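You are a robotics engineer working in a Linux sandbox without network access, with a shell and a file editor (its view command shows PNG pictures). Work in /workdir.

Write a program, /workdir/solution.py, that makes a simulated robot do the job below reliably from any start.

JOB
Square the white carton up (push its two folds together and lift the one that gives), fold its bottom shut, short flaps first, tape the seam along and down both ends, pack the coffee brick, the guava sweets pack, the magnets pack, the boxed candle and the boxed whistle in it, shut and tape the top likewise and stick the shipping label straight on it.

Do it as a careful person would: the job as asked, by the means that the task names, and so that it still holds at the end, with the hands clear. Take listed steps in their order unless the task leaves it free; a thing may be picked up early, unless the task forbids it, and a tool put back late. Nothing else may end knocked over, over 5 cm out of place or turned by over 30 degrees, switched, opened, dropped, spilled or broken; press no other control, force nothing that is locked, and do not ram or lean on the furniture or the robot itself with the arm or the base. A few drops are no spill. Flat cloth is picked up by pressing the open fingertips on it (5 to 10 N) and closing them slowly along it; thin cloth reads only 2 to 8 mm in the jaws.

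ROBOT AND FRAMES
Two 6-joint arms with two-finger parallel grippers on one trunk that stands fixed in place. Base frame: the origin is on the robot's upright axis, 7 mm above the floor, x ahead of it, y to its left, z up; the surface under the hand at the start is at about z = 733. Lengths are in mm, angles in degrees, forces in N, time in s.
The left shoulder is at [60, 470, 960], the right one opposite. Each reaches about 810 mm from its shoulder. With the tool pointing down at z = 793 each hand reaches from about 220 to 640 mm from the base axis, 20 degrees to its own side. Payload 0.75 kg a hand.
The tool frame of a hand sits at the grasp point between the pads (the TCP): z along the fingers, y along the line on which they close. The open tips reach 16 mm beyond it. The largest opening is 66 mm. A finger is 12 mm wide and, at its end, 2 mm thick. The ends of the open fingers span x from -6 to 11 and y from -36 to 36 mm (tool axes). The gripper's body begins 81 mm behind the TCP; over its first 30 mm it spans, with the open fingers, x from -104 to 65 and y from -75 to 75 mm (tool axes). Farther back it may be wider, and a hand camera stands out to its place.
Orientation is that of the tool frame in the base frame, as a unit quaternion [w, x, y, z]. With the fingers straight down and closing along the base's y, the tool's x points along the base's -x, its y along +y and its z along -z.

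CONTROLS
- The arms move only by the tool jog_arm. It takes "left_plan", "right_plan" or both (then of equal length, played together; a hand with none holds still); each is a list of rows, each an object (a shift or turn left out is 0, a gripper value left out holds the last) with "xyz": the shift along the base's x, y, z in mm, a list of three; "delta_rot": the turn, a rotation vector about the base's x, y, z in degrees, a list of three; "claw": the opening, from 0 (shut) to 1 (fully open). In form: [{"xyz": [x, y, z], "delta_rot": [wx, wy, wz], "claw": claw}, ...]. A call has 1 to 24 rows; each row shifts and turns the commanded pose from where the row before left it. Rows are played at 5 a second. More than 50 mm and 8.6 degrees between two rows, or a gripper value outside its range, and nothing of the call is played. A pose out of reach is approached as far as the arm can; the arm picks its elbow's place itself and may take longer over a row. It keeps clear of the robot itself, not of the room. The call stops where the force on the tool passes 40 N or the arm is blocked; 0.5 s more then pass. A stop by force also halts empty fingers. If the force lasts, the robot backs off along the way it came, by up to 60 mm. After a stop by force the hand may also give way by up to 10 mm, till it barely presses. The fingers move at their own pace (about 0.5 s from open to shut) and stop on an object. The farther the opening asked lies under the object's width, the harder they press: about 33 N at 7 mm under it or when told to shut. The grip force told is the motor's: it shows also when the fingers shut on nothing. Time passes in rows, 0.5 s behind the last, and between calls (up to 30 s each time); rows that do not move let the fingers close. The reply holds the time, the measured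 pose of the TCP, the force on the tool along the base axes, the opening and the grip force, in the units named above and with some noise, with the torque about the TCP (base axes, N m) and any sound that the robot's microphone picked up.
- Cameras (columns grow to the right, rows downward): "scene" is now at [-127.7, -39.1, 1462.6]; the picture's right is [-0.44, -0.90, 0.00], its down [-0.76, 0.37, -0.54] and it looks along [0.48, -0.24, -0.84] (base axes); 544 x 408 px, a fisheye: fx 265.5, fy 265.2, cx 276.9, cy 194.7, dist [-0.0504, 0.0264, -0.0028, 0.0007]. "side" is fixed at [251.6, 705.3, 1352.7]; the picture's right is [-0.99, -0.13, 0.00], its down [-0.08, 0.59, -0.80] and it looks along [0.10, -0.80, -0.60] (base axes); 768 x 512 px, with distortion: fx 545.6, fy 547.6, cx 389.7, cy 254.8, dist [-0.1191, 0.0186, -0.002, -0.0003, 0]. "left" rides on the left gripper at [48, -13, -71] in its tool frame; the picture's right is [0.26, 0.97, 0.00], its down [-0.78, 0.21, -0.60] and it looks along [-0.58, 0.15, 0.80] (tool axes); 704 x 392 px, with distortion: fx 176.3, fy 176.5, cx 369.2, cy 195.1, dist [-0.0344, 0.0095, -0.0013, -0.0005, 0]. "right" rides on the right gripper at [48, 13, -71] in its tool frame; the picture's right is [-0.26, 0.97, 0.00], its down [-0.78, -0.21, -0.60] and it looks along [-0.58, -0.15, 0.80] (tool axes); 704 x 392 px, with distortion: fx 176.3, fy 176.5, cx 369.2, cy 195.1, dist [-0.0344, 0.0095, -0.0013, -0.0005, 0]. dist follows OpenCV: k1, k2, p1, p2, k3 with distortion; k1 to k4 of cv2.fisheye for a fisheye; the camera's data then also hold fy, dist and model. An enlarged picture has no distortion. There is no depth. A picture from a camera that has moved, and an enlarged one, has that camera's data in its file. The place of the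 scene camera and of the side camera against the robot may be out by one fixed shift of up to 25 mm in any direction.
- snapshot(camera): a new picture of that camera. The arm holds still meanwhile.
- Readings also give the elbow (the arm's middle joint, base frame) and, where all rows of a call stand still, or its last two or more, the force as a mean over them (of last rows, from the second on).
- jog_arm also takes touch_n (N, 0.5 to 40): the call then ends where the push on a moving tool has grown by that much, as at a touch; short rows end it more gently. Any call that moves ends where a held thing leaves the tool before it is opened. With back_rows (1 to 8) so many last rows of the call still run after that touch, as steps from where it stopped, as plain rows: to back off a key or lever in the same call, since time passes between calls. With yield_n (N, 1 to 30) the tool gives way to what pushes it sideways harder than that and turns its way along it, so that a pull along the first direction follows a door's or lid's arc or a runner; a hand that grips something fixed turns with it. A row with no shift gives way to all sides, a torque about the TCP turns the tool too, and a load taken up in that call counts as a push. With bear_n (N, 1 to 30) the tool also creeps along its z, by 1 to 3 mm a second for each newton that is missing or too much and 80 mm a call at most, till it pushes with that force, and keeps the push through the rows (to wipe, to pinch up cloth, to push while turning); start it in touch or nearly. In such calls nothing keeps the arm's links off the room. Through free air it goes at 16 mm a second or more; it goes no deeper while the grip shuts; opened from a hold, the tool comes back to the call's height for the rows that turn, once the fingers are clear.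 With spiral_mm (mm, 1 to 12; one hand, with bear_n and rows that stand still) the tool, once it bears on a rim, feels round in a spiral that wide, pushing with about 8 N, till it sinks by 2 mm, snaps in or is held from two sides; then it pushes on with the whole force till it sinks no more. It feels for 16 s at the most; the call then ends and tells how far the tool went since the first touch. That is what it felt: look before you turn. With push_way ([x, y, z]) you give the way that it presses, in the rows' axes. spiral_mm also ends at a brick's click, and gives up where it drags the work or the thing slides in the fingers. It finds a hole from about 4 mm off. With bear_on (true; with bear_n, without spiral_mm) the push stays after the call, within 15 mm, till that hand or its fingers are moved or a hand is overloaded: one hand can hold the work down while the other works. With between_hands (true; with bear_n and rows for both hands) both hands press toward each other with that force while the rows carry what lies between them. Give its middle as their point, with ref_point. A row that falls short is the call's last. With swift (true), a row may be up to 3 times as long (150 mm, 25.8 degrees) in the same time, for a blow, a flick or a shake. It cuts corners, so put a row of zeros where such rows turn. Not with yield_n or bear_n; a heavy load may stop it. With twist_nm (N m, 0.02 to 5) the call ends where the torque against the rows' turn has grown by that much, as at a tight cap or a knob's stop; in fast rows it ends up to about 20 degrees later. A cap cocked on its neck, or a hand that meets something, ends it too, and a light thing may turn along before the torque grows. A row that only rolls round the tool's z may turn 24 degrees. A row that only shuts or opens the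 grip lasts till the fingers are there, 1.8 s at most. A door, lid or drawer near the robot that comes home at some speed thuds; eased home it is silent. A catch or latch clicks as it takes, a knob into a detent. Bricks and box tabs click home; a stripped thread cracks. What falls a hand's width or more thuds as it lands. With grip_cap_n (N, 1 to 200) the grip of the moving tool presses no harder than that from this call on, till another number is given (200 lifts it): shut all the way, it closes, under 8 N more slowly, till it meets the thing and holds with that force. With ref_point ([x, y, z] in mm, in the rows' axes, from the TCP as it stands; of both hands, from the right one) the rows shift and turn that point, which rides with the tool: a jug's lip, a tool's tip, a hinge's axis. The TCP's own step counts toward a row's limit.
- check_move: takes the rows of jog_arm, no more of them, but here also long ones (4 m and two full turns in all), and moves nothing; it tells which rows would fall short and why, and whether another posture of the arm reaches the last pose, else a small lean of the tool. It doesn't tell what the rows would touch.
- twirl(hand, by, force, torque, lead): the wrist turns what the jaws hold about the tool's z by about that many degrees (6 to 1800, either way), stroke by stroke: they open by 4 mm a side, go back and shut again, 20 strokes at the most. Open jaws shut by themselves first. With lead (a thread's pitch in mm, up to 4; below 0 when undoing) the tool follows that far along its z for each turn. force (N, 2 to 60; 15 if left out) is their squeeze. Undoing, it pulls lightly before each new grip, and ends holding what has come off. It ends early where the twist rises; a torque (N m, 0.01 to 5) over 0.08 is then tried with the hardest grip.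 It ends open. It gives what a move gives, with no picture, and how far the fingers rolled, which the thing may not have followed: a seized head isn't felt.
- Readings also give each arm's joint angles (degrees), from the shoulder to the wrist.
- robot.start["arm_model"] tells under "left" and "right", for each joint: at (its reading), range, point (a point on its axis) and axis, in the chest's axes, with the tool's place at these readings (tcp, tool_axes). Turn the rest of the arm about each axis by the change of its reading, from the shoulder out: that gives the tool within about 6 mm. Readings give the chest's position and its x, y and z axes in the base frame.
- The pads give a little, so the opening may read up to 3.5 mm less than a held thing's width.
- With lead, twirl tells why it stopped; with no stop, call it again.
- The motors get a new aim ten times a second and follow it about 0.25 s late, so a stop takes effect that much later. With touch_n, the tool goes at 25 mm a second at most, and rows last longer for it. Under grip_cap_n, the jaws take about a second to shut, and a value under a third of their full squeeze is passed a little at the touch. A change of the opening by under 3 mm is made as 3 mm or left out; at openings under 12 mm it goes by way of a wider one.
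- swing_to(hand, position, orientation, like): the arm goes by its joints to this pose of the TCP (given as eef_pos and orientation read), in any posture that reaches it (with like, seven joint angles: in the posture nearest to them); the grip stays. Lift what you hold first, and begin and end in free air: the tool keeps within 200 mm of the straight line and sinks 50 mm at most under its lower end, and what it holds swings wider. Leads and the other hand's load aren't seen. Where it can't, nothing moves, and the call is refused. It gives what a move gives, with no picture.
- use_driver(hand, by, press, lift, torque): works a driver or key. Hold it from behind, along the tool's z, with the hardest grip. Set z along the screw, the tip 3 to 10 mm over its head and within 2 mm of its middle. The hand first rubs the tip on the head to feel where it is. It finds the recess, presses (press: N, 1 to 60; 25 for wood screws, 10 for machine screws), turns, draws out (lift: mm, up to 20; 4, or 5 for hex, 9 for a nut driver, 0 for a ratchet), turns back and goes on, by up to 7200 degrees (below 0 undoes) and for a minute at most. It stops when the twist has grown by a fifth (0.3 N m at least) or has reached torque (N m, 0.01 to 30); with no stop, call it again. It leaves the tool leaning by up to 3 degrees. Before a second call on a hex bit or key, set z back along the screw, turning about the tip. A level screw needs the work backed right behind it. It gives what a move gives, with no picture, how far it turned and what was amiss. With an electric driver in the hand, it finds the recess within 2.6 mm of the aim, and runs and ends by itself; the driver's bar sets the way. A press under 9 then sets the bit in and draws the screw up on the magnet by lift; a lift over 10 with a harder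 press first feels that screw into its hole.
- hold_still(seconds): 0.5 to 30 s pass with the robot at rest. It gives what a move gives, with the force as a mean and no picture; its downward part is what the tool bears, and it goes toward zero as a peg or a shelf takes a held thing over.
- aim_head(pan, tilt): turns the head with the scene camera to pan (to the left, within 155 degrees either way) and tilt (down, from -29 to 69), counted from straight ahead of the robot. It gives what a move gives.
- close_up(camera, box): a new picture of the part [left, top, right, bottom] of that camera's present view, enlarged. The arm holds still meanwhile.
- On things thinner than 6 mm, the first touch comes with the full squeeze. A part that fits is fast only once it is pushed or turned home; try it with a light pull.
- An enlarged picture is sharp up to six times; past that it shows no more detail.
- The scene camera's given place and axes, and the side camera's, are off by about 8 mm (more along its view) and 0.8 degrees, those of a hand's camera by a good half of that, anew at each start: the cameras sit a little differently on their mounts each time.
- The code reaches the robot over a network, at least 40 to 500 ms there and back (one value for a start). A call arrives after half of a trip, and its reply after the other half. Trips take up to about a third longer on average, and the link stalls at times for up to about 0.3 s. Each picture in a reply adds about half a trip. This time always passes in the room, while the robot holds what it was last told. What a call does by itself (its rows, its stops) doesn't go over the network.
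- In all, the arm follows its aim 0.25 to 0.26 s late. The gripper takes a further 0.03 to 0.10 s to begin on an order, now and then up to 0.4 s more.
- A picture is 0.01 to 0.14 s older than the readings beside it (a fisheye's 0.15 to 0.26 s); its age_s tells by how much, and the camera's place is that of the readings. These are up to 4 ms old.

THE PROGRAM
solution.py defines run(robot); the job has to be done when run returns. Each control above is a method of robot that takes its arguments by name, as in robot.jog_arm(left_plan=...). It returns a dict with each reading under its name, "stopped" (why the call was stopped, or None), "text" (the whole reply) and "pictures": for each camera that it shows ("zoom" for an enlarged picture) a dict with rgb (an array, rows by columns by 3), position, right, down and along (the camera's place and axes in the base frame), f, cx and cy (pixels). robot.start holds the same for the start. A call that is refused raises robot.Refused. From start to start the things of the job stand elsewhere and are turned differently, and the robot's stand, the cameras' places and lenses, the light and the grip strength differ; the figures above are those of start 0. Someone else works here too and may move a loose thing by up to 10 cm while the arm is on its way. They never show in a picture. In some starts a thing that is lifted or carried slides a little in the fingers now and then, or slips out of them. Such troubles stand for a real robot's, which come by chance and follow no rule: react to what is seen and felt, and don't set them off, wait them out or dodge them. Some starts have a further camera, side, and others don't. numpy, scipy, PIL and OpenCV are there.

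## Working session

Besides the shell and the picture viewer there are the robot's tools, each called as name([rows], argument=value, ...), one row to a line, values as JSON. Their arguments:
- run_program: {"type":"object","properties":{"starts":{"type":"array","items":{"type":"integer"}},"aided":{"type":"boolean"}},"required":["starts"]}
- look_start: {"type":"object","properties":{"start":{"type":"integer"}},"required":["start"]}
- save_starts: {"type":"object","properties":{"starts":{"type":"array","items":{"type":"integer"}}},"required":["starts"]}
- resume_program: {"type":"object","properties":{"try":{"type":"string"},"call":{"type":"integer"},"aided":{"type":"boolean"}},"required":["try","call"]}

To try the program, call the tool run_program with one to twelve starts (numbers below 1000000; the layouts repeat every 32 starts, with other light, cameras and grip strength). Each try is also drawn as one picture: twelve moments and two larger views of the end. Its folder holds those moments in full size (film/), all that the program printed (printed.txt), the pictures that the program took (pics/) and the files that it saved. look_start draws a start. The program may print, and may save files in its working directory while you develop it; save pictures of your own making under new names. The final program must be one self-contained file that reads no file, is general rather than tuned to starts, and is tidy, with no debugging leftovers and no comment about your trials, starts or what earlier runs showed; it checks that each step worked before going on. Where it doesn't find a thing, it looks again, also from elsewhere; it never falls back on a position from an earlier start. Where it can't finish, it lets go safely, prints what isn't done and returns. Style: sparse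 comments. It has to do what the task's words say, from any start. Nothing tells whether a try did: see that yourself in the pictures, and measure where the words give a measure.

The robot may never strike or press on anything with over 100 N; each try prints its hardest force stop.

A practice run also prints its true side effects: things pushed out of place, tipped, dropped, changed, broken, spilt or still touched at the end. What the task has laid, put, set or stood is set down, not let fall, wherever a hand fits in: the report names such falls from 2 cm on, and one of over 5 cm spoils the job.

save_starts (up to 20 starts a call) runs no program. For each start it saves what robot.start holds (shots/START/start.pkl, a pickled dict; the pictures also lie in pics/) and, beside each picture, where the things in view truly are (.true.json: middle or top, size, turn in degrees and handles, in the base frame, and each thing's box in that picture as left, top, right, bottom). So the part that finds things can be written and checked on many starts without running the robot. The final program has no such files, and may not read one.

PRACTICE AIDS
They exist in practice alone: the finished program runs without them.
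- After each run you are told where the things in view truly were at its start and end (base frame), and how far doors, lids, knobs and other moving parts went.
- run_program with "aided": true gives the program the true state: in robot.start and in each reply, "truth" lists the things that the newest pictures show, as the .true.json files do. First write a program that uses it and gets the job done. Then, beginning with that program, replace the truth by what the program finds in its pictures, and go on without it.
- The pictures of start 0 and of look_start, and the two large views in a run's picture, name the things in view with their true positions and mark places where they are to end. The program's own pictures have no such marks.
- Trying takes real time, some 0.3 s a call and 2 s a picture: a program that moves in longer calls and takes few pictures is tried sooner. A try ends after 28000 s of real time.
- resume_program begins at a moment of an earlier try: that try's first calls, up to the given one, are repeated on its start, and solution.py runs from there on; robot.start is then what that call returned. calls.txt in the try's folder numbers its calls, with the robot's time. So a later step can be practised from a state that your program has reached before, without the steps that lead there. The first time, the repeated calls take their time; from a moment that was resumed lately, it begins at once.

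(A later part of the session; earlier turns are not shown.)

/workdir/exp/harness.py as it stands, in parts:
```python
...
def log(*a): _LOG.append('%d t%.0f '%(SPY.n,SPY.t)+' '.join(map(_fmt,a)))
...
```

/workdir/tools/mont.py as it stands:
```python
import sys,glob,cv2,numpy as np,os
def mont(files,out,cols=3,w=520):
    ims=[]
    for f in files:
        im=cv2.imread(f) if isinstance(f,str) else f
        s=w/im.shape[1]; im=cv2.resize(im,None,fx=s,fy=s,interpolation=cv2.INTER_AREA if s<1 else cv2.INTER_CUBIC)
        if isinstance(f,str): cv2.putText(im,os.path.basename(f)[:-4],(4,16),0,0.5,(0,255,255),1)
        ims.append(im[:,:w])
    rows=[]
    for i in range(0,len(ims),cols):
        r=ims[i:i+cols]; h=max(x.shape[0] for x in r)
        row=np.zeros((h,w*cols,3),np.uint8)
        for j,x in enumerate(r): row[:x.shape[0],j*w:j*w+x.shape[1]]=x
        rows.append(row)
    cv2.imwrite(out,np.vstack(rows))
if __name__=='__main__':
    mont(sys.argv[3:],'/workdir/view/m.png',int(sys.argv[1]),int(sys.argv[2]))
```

run_program(starts=[25], aided=true)

```text
start 25: the program ran to its end; ended at 112 s after 61 calls; force stops 0; side effects: order carton right is still touched; order carton left is still touched; picture: runs/008_start25/film.png
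truly, at the start (base frame, mm): white carton middle [395.0, 13.0, 738.0], turned -90.0 degrees; coffee brick middle [256.0, 289.0, 754.0], turned -104.0 degrees; white carton inside top [351.0, 13.0, 825.0], turned -90.0 degrees; guava sweets pack middle [348.0, 287.0, 751.0], turned -90.0 degrees; magnets pack middle [485.0, 209.0, 748.0], turned 142.0 degrees; boxed candle middle [566.0, 366.0, 755.0], turned -109.0 degrees; boxed whistle middle [623.0, 103.0, 753.0], turned -153.0 degrees; shipping label middle [568.0, -212.0, 812.0], turned -81.0 degrees; white carton back bottom flap middle [302.0, -157.0, 748.0], turned to 0.0 degrees (shut 90.0, open 0.0); white carton front bottom flap middle [301.0, 13.0, 738.0], turned to 0.0 degrees (shut 90.0, open 0.0); white carton left bottom flap middle [305.0, 48.0, 745.0], turned to 0.0 degrees (shut 90.0, open 0.0); white carton right bottom flap middle [305.0, -192.0, 741.0], turned to -0.0 degrees (shut 90.0, open 0.0); white carton back wall middle [395.0, -157.0, 748.0], turned to 178.0 degrees (shut 90.0, open 0.0); white carton left wall middle [395.0, 48.0, 745.0], turned to 2.0 degrees (shut 90.0, open 0.0); white carton right wall middle [395.0, -193.0, 741.0], turned to 2.0 degrees (shut 90.0, open 0.0); white carton back top flap middle [489.0, -157.0, 748.0], turned to 0.0 degrees (shut 90.0, open 0.0)
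truly, at the end (base frame, mm): white carton middle [399.0, 22.0, 739.0], turned -90.0 degrees; coffee brick middle [256.0, 289.0, 754.0], turned -104.0 degrees; white carton inside top [353.0, 22.0, 825.0], turned -90.0 degrees; guava sweets pack middle [348.0, 287.0, 751.0], turned -90.0 degrees; magnets pack middle [485.0, 209.0, 748.0], turned 142.0 degrees; boxed candle middle [566.0, 366.0, 755.0], turned -109.0 degrees; boxed whistle middle [623.0, 103.0, 753.0], turned -153.0 degrees; shipping label middle [568.0, -212.0, 812.0], turned -81.0 degrees; white carton left wall middle [398.0, 68.0, 783.0], turned to 28.1 degrees (shut 90.0, open 0.0); white carton right wall middle [399.0, -174.0, 780.0], turned to 28.1 degrees (shut 90.0, open 0.0); white carton left bottom flap middle [309.0, 68.0, 781.0], turned to -0.0 degrees (shut 90.0, open 0.0); white carton left top flap middle [488.0, 68.0, 785.0], turned to 0.0 degrees (shut 90.0, open 0.0); white carton back wall middle [398.0, -128.0, 823.0], turned to 151.9 degrees (shut 90.0, open 0.0); white carton right bottom flap middle [309.0, -174.0, 777.0], turned to -0.0 degrees (shut 90.0, open 0.0); white carton right top flap middle [485.0, -167.0, 795.0], turned to 21.0 degrees (shut 90.0, open 0.0); white carton front bottom flap middle [306.0, 22.0, 738.0], turned to 1.3 degrees (shut 90.0, open 0.0)
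truly, parts that move: white carton back bottom flap turns from 90 (shut) to 0 (open) degrees: 0 at the start, 0 to 0 on the way, 0 at the end; white carton front bottom flap turns from 90 (shut) to 0 (open) degrees: 0 at the start, 0 to 1.3 on the way, 1.3 at the end; white carton left bottom flap turns from 90 (shut) to 0 (open) degrees: 0 at the start, 0 to 0 on the way, -0 at the end; white carton right bottom flap turns from 90 (shut) to 0 (open) degrees: -0 at the start, -0 to -0 on the way, -0 at the end; white carton back wall turns from 90 (shut) to 0 (open) degrees: 178 at the start, 101.6 to 178 on the way, 151.9 at the end; white carton left wall turns from 90 (shut) to 0 (open) degrees: 2 at the start, 2 to 78.5 on the way, 28.1 at the end; white carton right wall turns from 90 (shut) to 0 (open) degrees: 2 at the start, 2 to 78.5 on the way, 28.1 at the end; white carton back top flap turns from 90 (shut) to 0 (open) degrees: 0 at the start, -0.5 to 0 on the way, -0.5 at the end
```

```bash
cd /workdir; cat > tools/last.sh <<'E'
#!/bin/bash
# usage: last.sh [cols] [w] [rundir-prefix]
d=$(ls -d /workdir/runs/${3}* | tail -1); echo $d; cut -c1-260 $d/log.txt
ls $d/v_*.jpg >/dev/null 2>&1 && python3 /workdir/tools/mont.py ${1:-4} ${2:-450} $d/v_*.jpg
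E
chmod +x tools/last.sh; tools/last.sh
```

```text
/workdir/runs/008_start25
33 t70 calib 737.98 [285, 202, 173, 118, 314, 241, 224, 119, 181, 140, 312, 272] [ 0.4  0.4  0.4  0.5  0.2  0.3  0.5  0.6  0.4  0.6  0.4  0.3 15.6  1.3] [-6.3 15.1  4.1 -0.2  0.1  0.6] [ 1.8  0.8 -1.2 -4.  -1.2  3.4] [ 0.1 -0.  -0.2 -0.9 -0.7  0.8]
34 t73 CHECKPOINT cal real 57
37 t80 [-10.4   5.8 -11.3   1.2   2.1  -0.2] [-12.9  -3.3  -5.4  -1.5   2.7   0.9] [ 32.3  26.  110.3  44.1  37.7 -91.5] [  11.4   18.1  123.    42.8   44.6 -111.4]
38 t82 [-0.6  0.5 -0.9  0.3 -0.1 -0.4] [-2.  -1.5  0.3 -0.7  0.4  0.5]
39 t83 [ 0.3 -0.6 -0.7 -0.1 -0.1 -0. ] [-0.8 -0.4 -0.3 -0.3  0.2  0.2]
43 t86 W2/178.0 B[0 -0 0? 0] T[0 -0 - 0?] at [395.0, 13.0, 738.0] y-90.0 t0 [-0.6  1.1 -0.3  0.1  0.2  0.1] [-0.2 -1.3 -1.   0.1 -0.2 -0.2]
44 t88 3 W2/178.0 B[0 -0 0 0?] T[0 -0 - 0?] at [394.0, 18.0, 739.0] y-90.0 t0 [-2.5 -7.5  2.6 -0.4 -0.1 -0.5] [-2.6  5.7  0.5  0.3  0.2  0.4] [ 0.8 -9.3 -4.6]
45 t90 8 W2/178.0 B[0 -0 0 0?] T[0 -0 - 0?] at [394.0, 18.0, 742.0] y-90.0 t2 [-2.4 -7.4  2.5 -0.3 -0.2 -0.6] [-1.2  2.9  0.7  0.2  0.   0.1] [  0.  -10.2  -5.2]
46 t92 14 W12/168.4 B[0 -0 0 0?] T[0 -0 - 0?] at [394.0, 18.0, 738.0] y-90.0 t0 [-1.9 -6.4  2.3 -0.3 -0.1 -0.4] [ 0.   0.9 -0.1  0.4 -0.1 -0.1] [ -1.8 -13.5  -3.5]
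48 t94 22 W19/161.2 B[0 -0 0 0?] T[0 -0 - 0?] at [396.0, 19.0, 738.0] y-90.0 t0 [-0.5 -5.8  2.6 -0.3 -0.4 -0.8] [ 1.7 -1.4  1.1  0.3 -0.3 -0.1] [ -0.5 -17.2  -1.8]
49 t96 35 W23/156.6 B[0 -0 0 0?] T[0 -6 - 0?] at [396.0, 21.0, 742.0] y-90.0 t2 [ 0.7 -3.6  2.8 -0.3 -0.4 -0.9] [  2.9 -10.3  -6.7  -0.3  -0.2  -0.3] [ -0.1 -18.5  -7.9]
50 t98 50 W45/134.8 B[0 -0 0 0?] T[0 -3 - 0?] at [398.0, 22.0, 738.0] y-91.0 t0 [ 4.   0.8  3.8 -0.3 -0.2 -0.2] [ 6.2 -4.4  3.   1.2 -0.4 -0.9] [ -0.6 -10.2  -0.2]
52 t100 70 W68/111.9 B[0 -0 0 0?] T[0 -1 - 0?] at [398.0, 22.0, 738.0] y-91.0 t0 [ 7.1  6.6  0.8  0.2 -0.7 -0.2] [ 7.2  1.5 11.3  2.8 -0.7 -0.9] [ -3.8 -11.1  13.8]
53 t102 90 W78/101.6 B[0 -0 0? 0?] T[0 -1 - -0] at [400.0, 22.0, 738.0] y-91.0 t0 [10.3 10.9 -0.2  0.2 -1.1 -0.4] [ 22.4 -23.   10.    1.4  -1.6  -1.3] [ -4.6 -35.5  17.5]
55 t103 CHECKPOINT sq real 90
56 t105 80 W78/102.3 B[0 -0 0 0?] T[0 -1 - -0?] at [400.0, 21.0, 738.0] y-91.0 t0 [ 6.5  1.4 12.1  3.  -0.6 -1. ] [ 8.  -2.6  8.7]
57 t107 70 W70/110.4 B[0 -0 0 0?] T[0 -1 - -0?] at [399.0, 19.0, 738.0] y-91.0 t0 [ 5.6  3.8 13.   3.  -0.7 -0.9] [ 5.5 -2.2  8.8]
58 t108 60 W59/120.8 B[0 -0 0 0?] T[0 -1 - -0?] at [399.0, 20.0, 738.0] y-91.0 t0 [ 5.2  1.1 12.2  2.6 -0.6 -0.9] [ 5.2 -4.2  9.1]
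59 t110 45 W42/138.3 B[0 -0 0 0?] T[0 8 - -0?] at [399.0, 21.0, 739.0] y-90.0 t0 [ 4.3 -2.7  5.1  1.8 -0.9 -0.8] [ 1.3 -8.7 12.6]
60 t112 30 W28/151.8 B[0 -0 1 0?] T[0 21 - -0?] at [399.0, 22.0, 739.0] y-90.0 t1 [ 4.   1.2  6.2  1.6 -0.6 -1.2] [ 2.8 -1.9 12.1]
61 t112 END real 102
```

View /workdir/view/m.png

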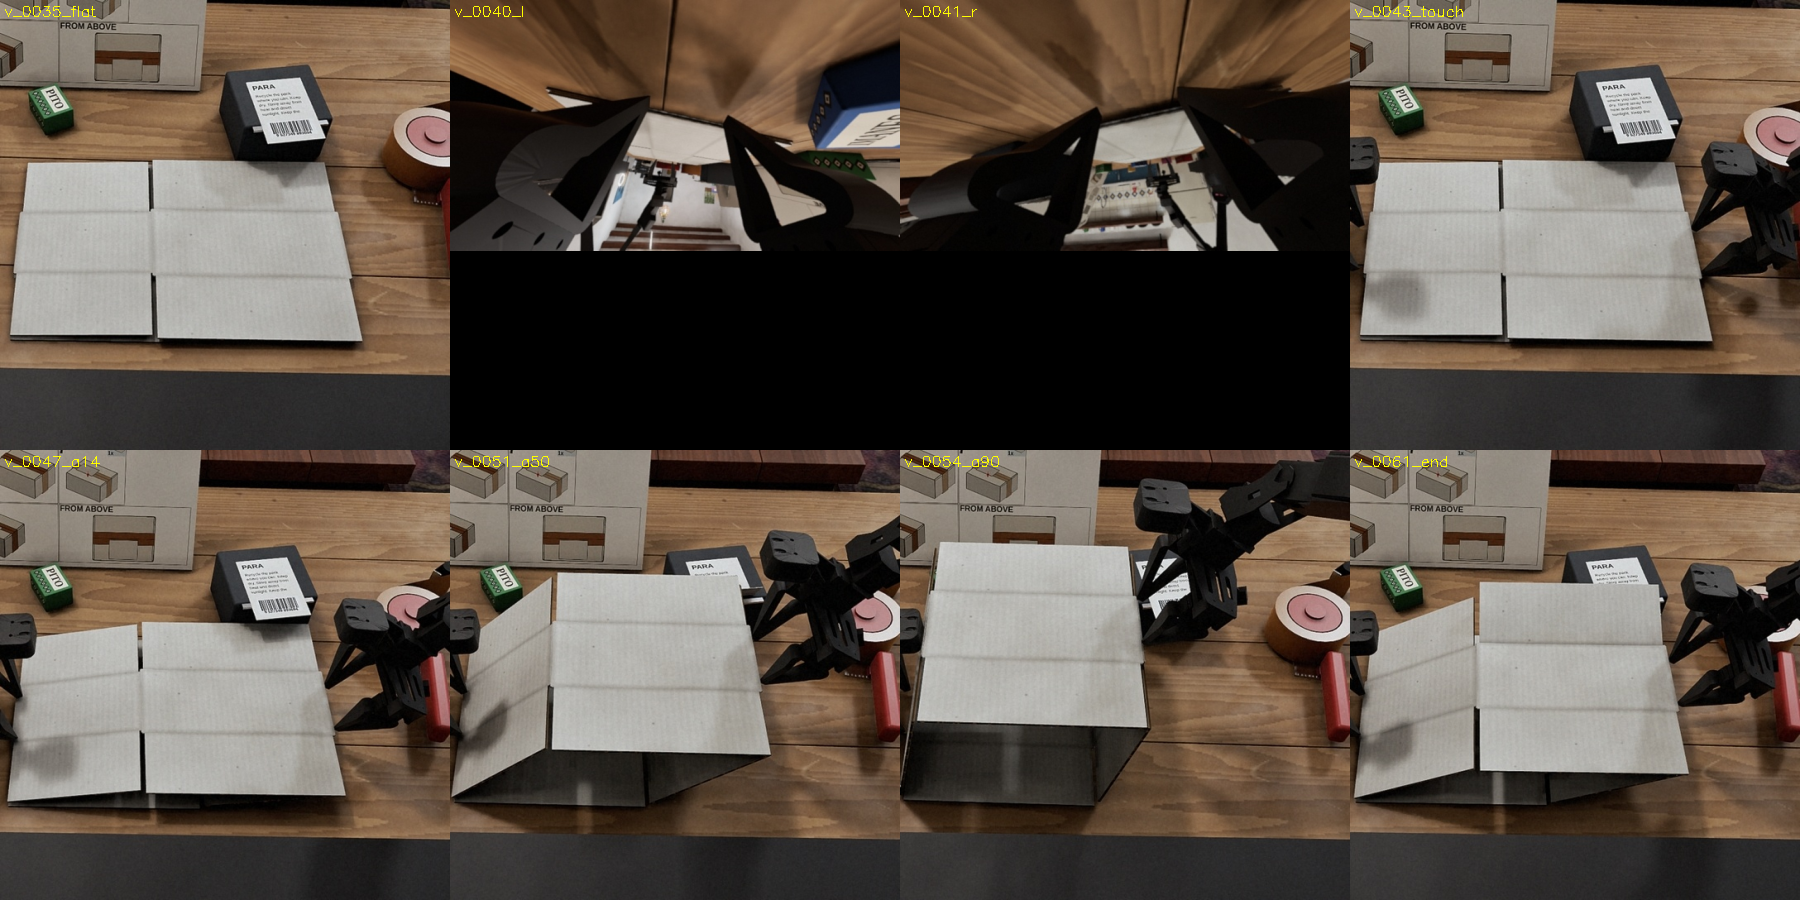

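```bash
cd /workdir && ls -la . src exp tools runs && wc -l src/*.py exp/*.py
```

```text
.:
total 72
drwxr-xr-x 10 agent agent  4096 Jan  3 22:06 .
drwxr-xr-x 22 root  root   4096 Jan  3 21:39 ..
drwxr-xr-x  2 agent agent  4096 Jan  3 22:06 exp
drwxr-xr-x  2 agent agent  4096 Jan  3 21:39 pics
drwxr-xr-x 11 agent agent  4096 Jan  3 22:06 runs
drwxr-xr-x 34 agent agent  4096 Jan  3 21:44 shots
-rw-r--r--  1 agent agent 28395 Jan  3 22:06 solution.py
drwxr-xr-x  2 agent agent  4096 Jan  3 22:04 src
drwxr-xr-x  3 agent agent  4096 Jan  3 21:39 start0
drwxr-xr-x  2 agent agent  4096 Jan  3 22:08 tools
drwxr-xr-x  2 agent agent  4096 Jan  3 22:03 view

exp:
total 32
drwxr-xr-x  2 agent agent 4096 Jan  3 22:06 .
drwxr-xr-x 10 agent agent 4096 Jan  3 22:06 ..
-rw-r--r--  1 agent agent 2110 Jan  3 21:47 e1.py
-rw-r--r--  1 agent agent 1201 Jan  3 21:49 e2.py
-rw-r--r--  1 agent agent 1190 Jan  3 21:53 e3.py
-rw-r--r--  1 agent agent 2216 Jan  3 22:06 e4.py
-rw-r--r--  1 agent agent 3514 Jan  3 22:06 harness.py
-rw-r--r--  1 agent agent 3946 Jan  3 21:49 lib0.py

runs:
total 44
drwxr-xr-x 11 agent agent 4096 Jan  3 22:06 .
drwxr-xr-x 10 agent agent 4096 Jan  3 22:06 ..
drwxr-xr-x  4 agent agent 4096 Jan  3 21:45 003_start0
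drwxr-xr-x  4 agent agent 4096 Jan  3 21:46 004_start0
drwxr-xr-x  4 agent agent 4096 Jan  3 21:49 005_start1
drwxr-xr-x  4 agent agent 4096 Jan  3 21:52 006_start1
drwxr-xr-x  4 agent agent 4096 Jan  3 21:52 006_start25
drwxr-xr-x  4 agent agent 4096 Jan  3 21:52 006_start3
drwxr-xr-x  4 agent agent 4096 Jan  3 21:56 007_start1
drwxr-xr-x  4 agent agent 4096 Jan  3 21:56 007_start3
drwxr-xr-x  4 agent agent 4096 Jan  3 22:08 008_start25

src:
total 36
drwxr-xr-x  2 agent agent 4096 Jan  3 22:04 .
drwxr-xr-x 10 agent agent 4096 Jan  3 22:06 ..
-rw-r--r--  1 agent agent 2444 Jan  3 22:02 a_geometry.py
-rw-r--r--  1 agent agent 9636 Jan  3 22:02 b_arm.py
-rw-r--r--  1 agent agent 2735 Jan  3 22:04 c_camera.py
-rw-r--r--  1 agent agent 7831 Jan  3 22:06 d_calib.py

tools:
total 60
drwxr-xr-x  2 agent agent 4096 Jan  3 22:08 .
drwxr-xr-x 10 agent agent 4096 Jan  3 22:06 ..
-rw-r--r--  1 agent agent 1482 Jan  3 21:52 an1.py
-rw-r--r--  1 agent agent  564 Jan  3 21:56 an2.py
-rw-r--r--  1 agent agent 1362 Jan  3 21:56 an3.py
-rw-r--r--  1 agent agent 1754 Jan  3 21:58 an4.py
-rw-r--r--  1 agent agent 4040 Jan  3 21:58 an5.py
-rw-r--r--  1 agent agent 3299 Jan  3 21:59 an6.py
-rw-r--r--  1 agent agent  565 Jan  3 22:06 build.py
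-rwxr-xr-x  1 agent agent  223 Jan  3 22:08 last.sh
-rw-r--r--  1 agent agent  263 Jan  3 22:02 load.py
-rw-r--r--  1 agent agent  779 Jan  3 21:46 mont.py
-rw-r--r--  1 agent agent 2387 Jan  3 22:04 t.py
-rw-r--r--  1 agent agent  799 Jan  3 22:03 t2.py
-rw-r--r--  1 agent agent  263 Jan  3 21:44 truth.py
  122 src/a_geometry.py
  230 src/b_arm.py
   68 src/c_camera.py
  147 src/d_calib.py
   43 exp/e1.py
   20 exp/e2.py
   23 exp/e3.py
   41 exp/e4.py
   62 exp/harness.py
   76 exp/lib0.py
  832 total
```

```bash
cd /workdir && cat src/a_geometry.py src/b_arm.py
```

```text
"""Square up, tape, pack, close and label a carton with two soft arms. Units: mm, degrees, N."""
import itertools

import cv2
import numpy as np
from scipy.ndimage import map_coordinates
from scipy.optimize import least_squares
from scipy.spatial.transform import Rotation

# ---------------------------------------------------------------- geometry

X, Y, Z = np.eye(3)
DOWN = np.diag([-1.0, 1.0, -1.0])
norm = np.linalg.norm


class Failed(Exception):
    pass


def vec(*values):
    return np.array(values, float)


def unit(v):
    return np.asarray(v, float) / norm(v)


def sin(a):
    return np.sin(np.radians(a))


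def cos(a):
    return np.cos(np.radians(a))


def atan2(y, x):
    return np.degrees(np.arctan2(y, x))


def acos(c):
    return np.degrees(np.arccos(np.clip(c, -1, 1)))


def wrap(a, period=360):
    return (a + period / 2) % period - period / 2


def rx(a):
    c, s = cos(a), sin(a)
    return np.array([[1, 0, 0], [0, c, -s], [0, s, c]])


def ry(a):
    c, s = cos(a), sin(a)
    return np.array([[c, 0, s], [0, 1, 0], [-s, 0, c]])


def rz(a):
    c, s = cos(a), sin(a)
    return np.array([[c, -s, 0], [s, c, 0], [0, 0, 1]])


def rot(w):
    return cv2.Rodrigues(np.radians(np.asarray(w, float)))[0]


def rotvec(R):
    return Rotation.from_matrix(R).as_rotvec(degrees=True)


def pose(p=(0, 0, 0), R=None):
    T = np.eye(4)
    T[:3, 3] = p
    if R is not None:
        T[:3, :3] = R
    return T


def inv(T):
    return pose(-T[:3, :3].T @ T[:3, 3], T[:3, :3].T)


def apply(T, points):
    return np.asarray(points, float) @ T[:3, :3].T + T[:3, 3]


def shifted(T, d):
    return pose(T[:3, 3] + d, T[:3, :3])


def nudged(T, x):
    return pose(T[:3, 3] + x[:3], rot(x[3:6]) @ T[:3, :3])


def offset(A, B):
    """The shift and turn that nudge pose A to pose B."""
    return np.r_[B[:3, 3] - A[:3, 3], rotvec(B[:3, :3] @ A[:3, :3].T)]


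def axes(z, y):
    z = unit(z)
    x = unit(np.cross(y, z))
    return np.stack([x, np.cross(z, x), z], 1)


def heading(v):
    return atan2(v[1], v[0])


def between(A, B, step=25.0, turn=5.0):
    d = offset(A, B)
    n = int(max(norm(d[:3]) / step, norm(d[3:]) / turn)) + 1
    return [nudged(A, d * (i + 1) / n) for i in range(n)]


def through(poses, step=25.0, turn=5.0):
    return [T for A, B in zip(poses, poses[1:]) for T in between(A, B, step, turn)]


def box_corners(size):
    return np.array(list(itertools.product((-0.5, 0.5), repeat=3))) * size
# ---------------------------------------------------------------- arms

ELBOW = vec(59.55, 0, 300)
UPPER_ARM, FOREARM, HAND = norm(ELBOW), 300.0, 199.7
REACH = 594.0
JOINT_MIN = vec(-170, -100, 8, -171, -101, -171)
JOINT_MAX = vec(170, 67, 174, 171, 122, 171)
DEAD_BAND = vec(0.2, 1.05, 0.5, 0.15, 0.27, 0.19)
STIFFNESS = vec(0.75, 1.2, 1.6, 1.0, 0.6, 0.18)  # N m per degree
TIP = 16.0
OPENING = 66.0


class Arm:
    """Kinematics of one arm. Poses and joints are true ones; the motors read them `error` short."""

    def __init__(self, name, reply):
        self.name = name
        self.side = 1 if name == "left" else -1
        self.shoulder = vec(60, 470 * self.side, 960)
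        self.error = np.zeros(6)
        self.mount = np.zeros(6)
        self.bias = np.zeros(6)
        self.lean = np.zeros(6)
        self.load = None
        self.read(reply)
        self.command = self.read_pose
        self.aim = self.q

    def read(self, reply):
        w, x, y, z = reply[self.name + "_orientation"]
        self.read_pose = pose(reply[self.name + "_eef_pos"], Rotation.from_quat([x, y, z, w]).as_matrix())
        q = np.delete(reply[self.name + "_joint angles"], 2)
        J = self.jacobian(q)[:3]
        miss = self.read_pose[:3, 3] - self.forward(q)[:3, 3]
        self.read_q = q + J.T @ np.linalg.solve(J @ J.T + np.eye(3), miss)
        self.width = reply[self.name + "_gripper_width"]
        self.force = np.array(reply[self.name + "_force"])

    @property
    def q(self):
        return self.read_q + self.error

    @property
    def pose(self):
        return self.forward(self.q)

    @property
    def target(self):
        return self.forward(self.aim)

    def chain(self, q):
        s = -self.side
        waist = rz(s * q[0])
        elbow = self.shoulder + waist @ ry(q[1]) @ ELBOW
        forearm = waist @ ry(q[1] + q[2]) @ rz(s * q[3])
        wrist = elbow + FOREARM * forearm[:, 2]
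        R = forearm @ ry(q[4]) @ rz(s * q[5])
        return waist, elbow, forearm, wrist, pose(wrist + HAND * R[:, 2], R)

    def forward(self, q):
        return self.chain(q)[4]

    def jacobian(self, q):
        """Shift (mm) and turn (degrees) of the tool for one degree of each joint."""
        waist, elbow, forearm, wrist, T = self.chain(q)
        s = -self.side
        about = np.array([s * Z, waist[:, 1], waist[:, 1], s * forearm[:, 2], forearm[:, 1], s * T[:3, 2]])
        levers = T[:3, 3] - np.array([self.shoulder, self.shoulder, elbow, wrist, wrist, wrist])
        return np.c_[np.radians(np.cross(about, levers)), about].T

    def postures(self, T):
        s = -self.side
        w = T[:3, 3] - HAND * T[:3, 2] - self.shoulder
        d = norm(w)
        if d > REACH:
            return []
        slope = atan2(np.hypot(w[0], w[1]), w[2])
        lift = acos((UPPER_ARM**2 + d * d - FOREARM**2) / (2 * UPPER_ARM * d))
        drop = acos((FOREARM**2 + d * d - UPPER_ARM**2) / (2 * FOREARM * d))
        shoulder = slope - lift - atan2(ELBOW[0], ELBOW[2])
        M = (rz(heading(w)) @ ry(slope + drop)).T @ T[:3, :3]
        found = [vec(s * heading(w), shoulder, slope + drop - shoulder, s * atan2(k * M[1, 2], k * M[0, 2]),
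                     k * acos(M[2, 2]), s * atan2(k * M[2, 1], -k * M[2, 0])) for k in (1, -1)]
        return [q for q in found if np.all(q - self.error > JOINT_MIN) and np.all(q - self.error < JOINT_MAX)]

    def track(self, poses, q=None):
        """Joints along a path of poses, or None where the arm cannot follow it."""
        q = self.aim if q is None else q
        path = []
        for T in poses:
            near = [p for p in self.postures(T) if np.abs(p - q).max() < 40]
            if not near:
                return None
            q = near[0]
            path.append(q)
        return path

    def give(self, q, force, point=(0, 0, 0)):
        """How far the joints yield to a force that acts at a point of the tool."""
        lever = self.forward(q)[:3, :3] @ point
        J = self.jacobian(q)
        return (np.degrees(J[:3]).T @ force + J[3:].T @ np.cross(lever, force)) / 1000 / STIFFNESS

    def order(self, q, push):
        """The pose to command so that the joints come to q in spite of friction, load and push."""
        self.lean = np.clip(self.lean + (q - self.aim) / 0.1, -1, 1)
        self.aim = q
        wanted = q - self.error - self.bias + DEAD_BAND * self.lean
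        if self.load is not None:
            wanted = wanted + self.give(q, self.load[0] * Z, self.load[1])
        if push is not None:
            wanted = wanted + self.give(q, push[:3], push[3:])
        return self.forward(wanted)

    def learn(self, gain=0.8):
        self.bias = self.bias + gain * (self.q - self.aim)


class Stroke:
    """Joints for each row of a move, with the opening (mm) and the push (force, tool point) to go with them."""

    def __init__(self, arm, joints, width=None, push=None):
        if joints is None:
            raise Failed(f"the {arm.name} arm does not reach")
        self.arm, self.joints = arm, list(joints)
        self.widths = None if width is None else np.broadcast_to(width, len(self.joints))
        self.pushes = None if push is None else np.broadcast_to(push, (len(self.joints), 6))

    def order(self, i):
        i = min(i, len(self.joints) - 1)
        T = self.arm.order(self.joints[i], None if self.pushes is None else self.pushes[i])
        return T, None if self.widths is None else self.widths[i]


def stroke(arm, poses, width=None, push=None):
    return Stroke(arm, arm.track(poses), width, push)


def pushing(force, point=(0, 0, TIP)):
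    return np.r_[force, point]


class Body:
    """The robot with its two arms and its cameras."""

    def __init__(self, robot):
        self.robot = robot
        self.left, self.right = self.arms = Arm("left", robot.start), Arm("right", robot.start)
        self.head_error = np.zeros(6)
        self.views = {name: Picture(data) for name, data in robot.start["pictures"].items()}
        self.on_tool = {arm.name: inv(arm.read_pose) @ self.views[arm.name].pose for arm in self.arms}

    def call(self, control, **arguments):
        reply = getattr(self.robot, control)(**arguments)
        if "left_eef_pos" in reply:
            for arm in self.arms:
                arm.read(reply)
        return reply

    def play(self, *strokes, learn=True, **options):
        """Plays strokes together. Returns why the robot stopped early, or None."""
        orders = []
        last = [s.arm.command for s in strokes]
        for i in range(max(len(s.joints) for s in strokes)):
            goals = [s.order(i) for s in strokes]
            steps = [offset(A, B) for A, (B, _) in zip(last, goals)]
            n = int(max(max(norm(d[:3]) / 48, norm(d[3:]) / 8.4) for d in steps)) + 1
            orders += [[(nudged(A, d * (k + 1) / n), w) for A, d, (_, w) in zip(last, steps, goals)] for k in range(n)]
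            last = [B for B, _ in goals]
        orders.append(orders[-1])
        for first in range(0, len(orders), 24):
            plans = {s.arm.name + "_plan": [self.row(s.arm, *both[k]) for both in orders[first:first + 24]]
                     for k, s in enumerate(strokes)}
            stopped = self.call("jog_arm", **plans, **options)["stopped"]
            if stopped:
                for s in strokes:
                    s.arm.command, s.arm.aim = s.arm.read_pose, s.arm.q
                return stopped
        for s in strokes:
            if learn and s.pushes is None:
                s.arm.learn()
        return None

    @staticmethod
    def row(arm, T, width):
        d = offset(arm.command, T)
        arm.command = T
        row = {"xyz": d[:3].tolist(), "delta_rot": d[3:].tolist()}
        if width is not None:
            row["claw"] = float(np.clip(width / OPENING, 0, 1))
        return row

    def settle(self, *arms, within=1.5, tries=4):
        for _ in range(tries):
            off = [a for a in arms if norm(offset(a.pose, a.target) * [1, 1, 1, 2, 2, 2]) > within]
            if not off:
                break
            self.play(*[Stroke(a, [a.aim]) for a in off])

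    def line(self, arm, *poses, step=25.0, turn=5.0, width=None, push=None, **options):
        return self.play(stroke(arm, through([arm.target, *poses], step, turn), width, push), **options)

    def grip(self, arm, width, **options):
        rows = [{"claw": float(np.clip(width / OPENING, 0, 1))}] * 3
        self.call("jog_arm", **{arm.name + "_plan": rows}, **options)

    def placed(self, camera, picture):
        """Puts a picture's camera where it truly is."""
        if camera == "scene":
            picture.pose = nudged(picture.read_pose, self.head_error)
        else:
            arm = getattr(self, camera)
            picture.read_q = arm.read_q
            picture.pose = arm.pose @ nudged(self.on_tool[camera], arm.mount)
        return picture

    def snapshot(self, camera):
        self.views[camera] = Picture(self.call("snapshot", camera=camera)["pictures"][camera])
        return self.placed(camera, self.views[camera].copy())

    def close_up(self, camera, points):
        """An enlarged picture that holds these points."""
        view = self.placed(camera, self.views[camera].copy())
        size = vec(*view.rgb.shape[1::-1])
        uv = np.clip(view.project(points), 0, size)
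        half = np.maximum(np.ptp(uv, axis=0) / 2, size / 12)
        middle = np.clip((uv.min(0) + uv.max(0)) / 2, half, size - half)
        box = [int(v) for v in np.r_[middle - half, middle + half]]
        return self.placed(camera, Picture(self.call("close_up", camera=camera, box=box)["pictures"]["zoom"]))
```

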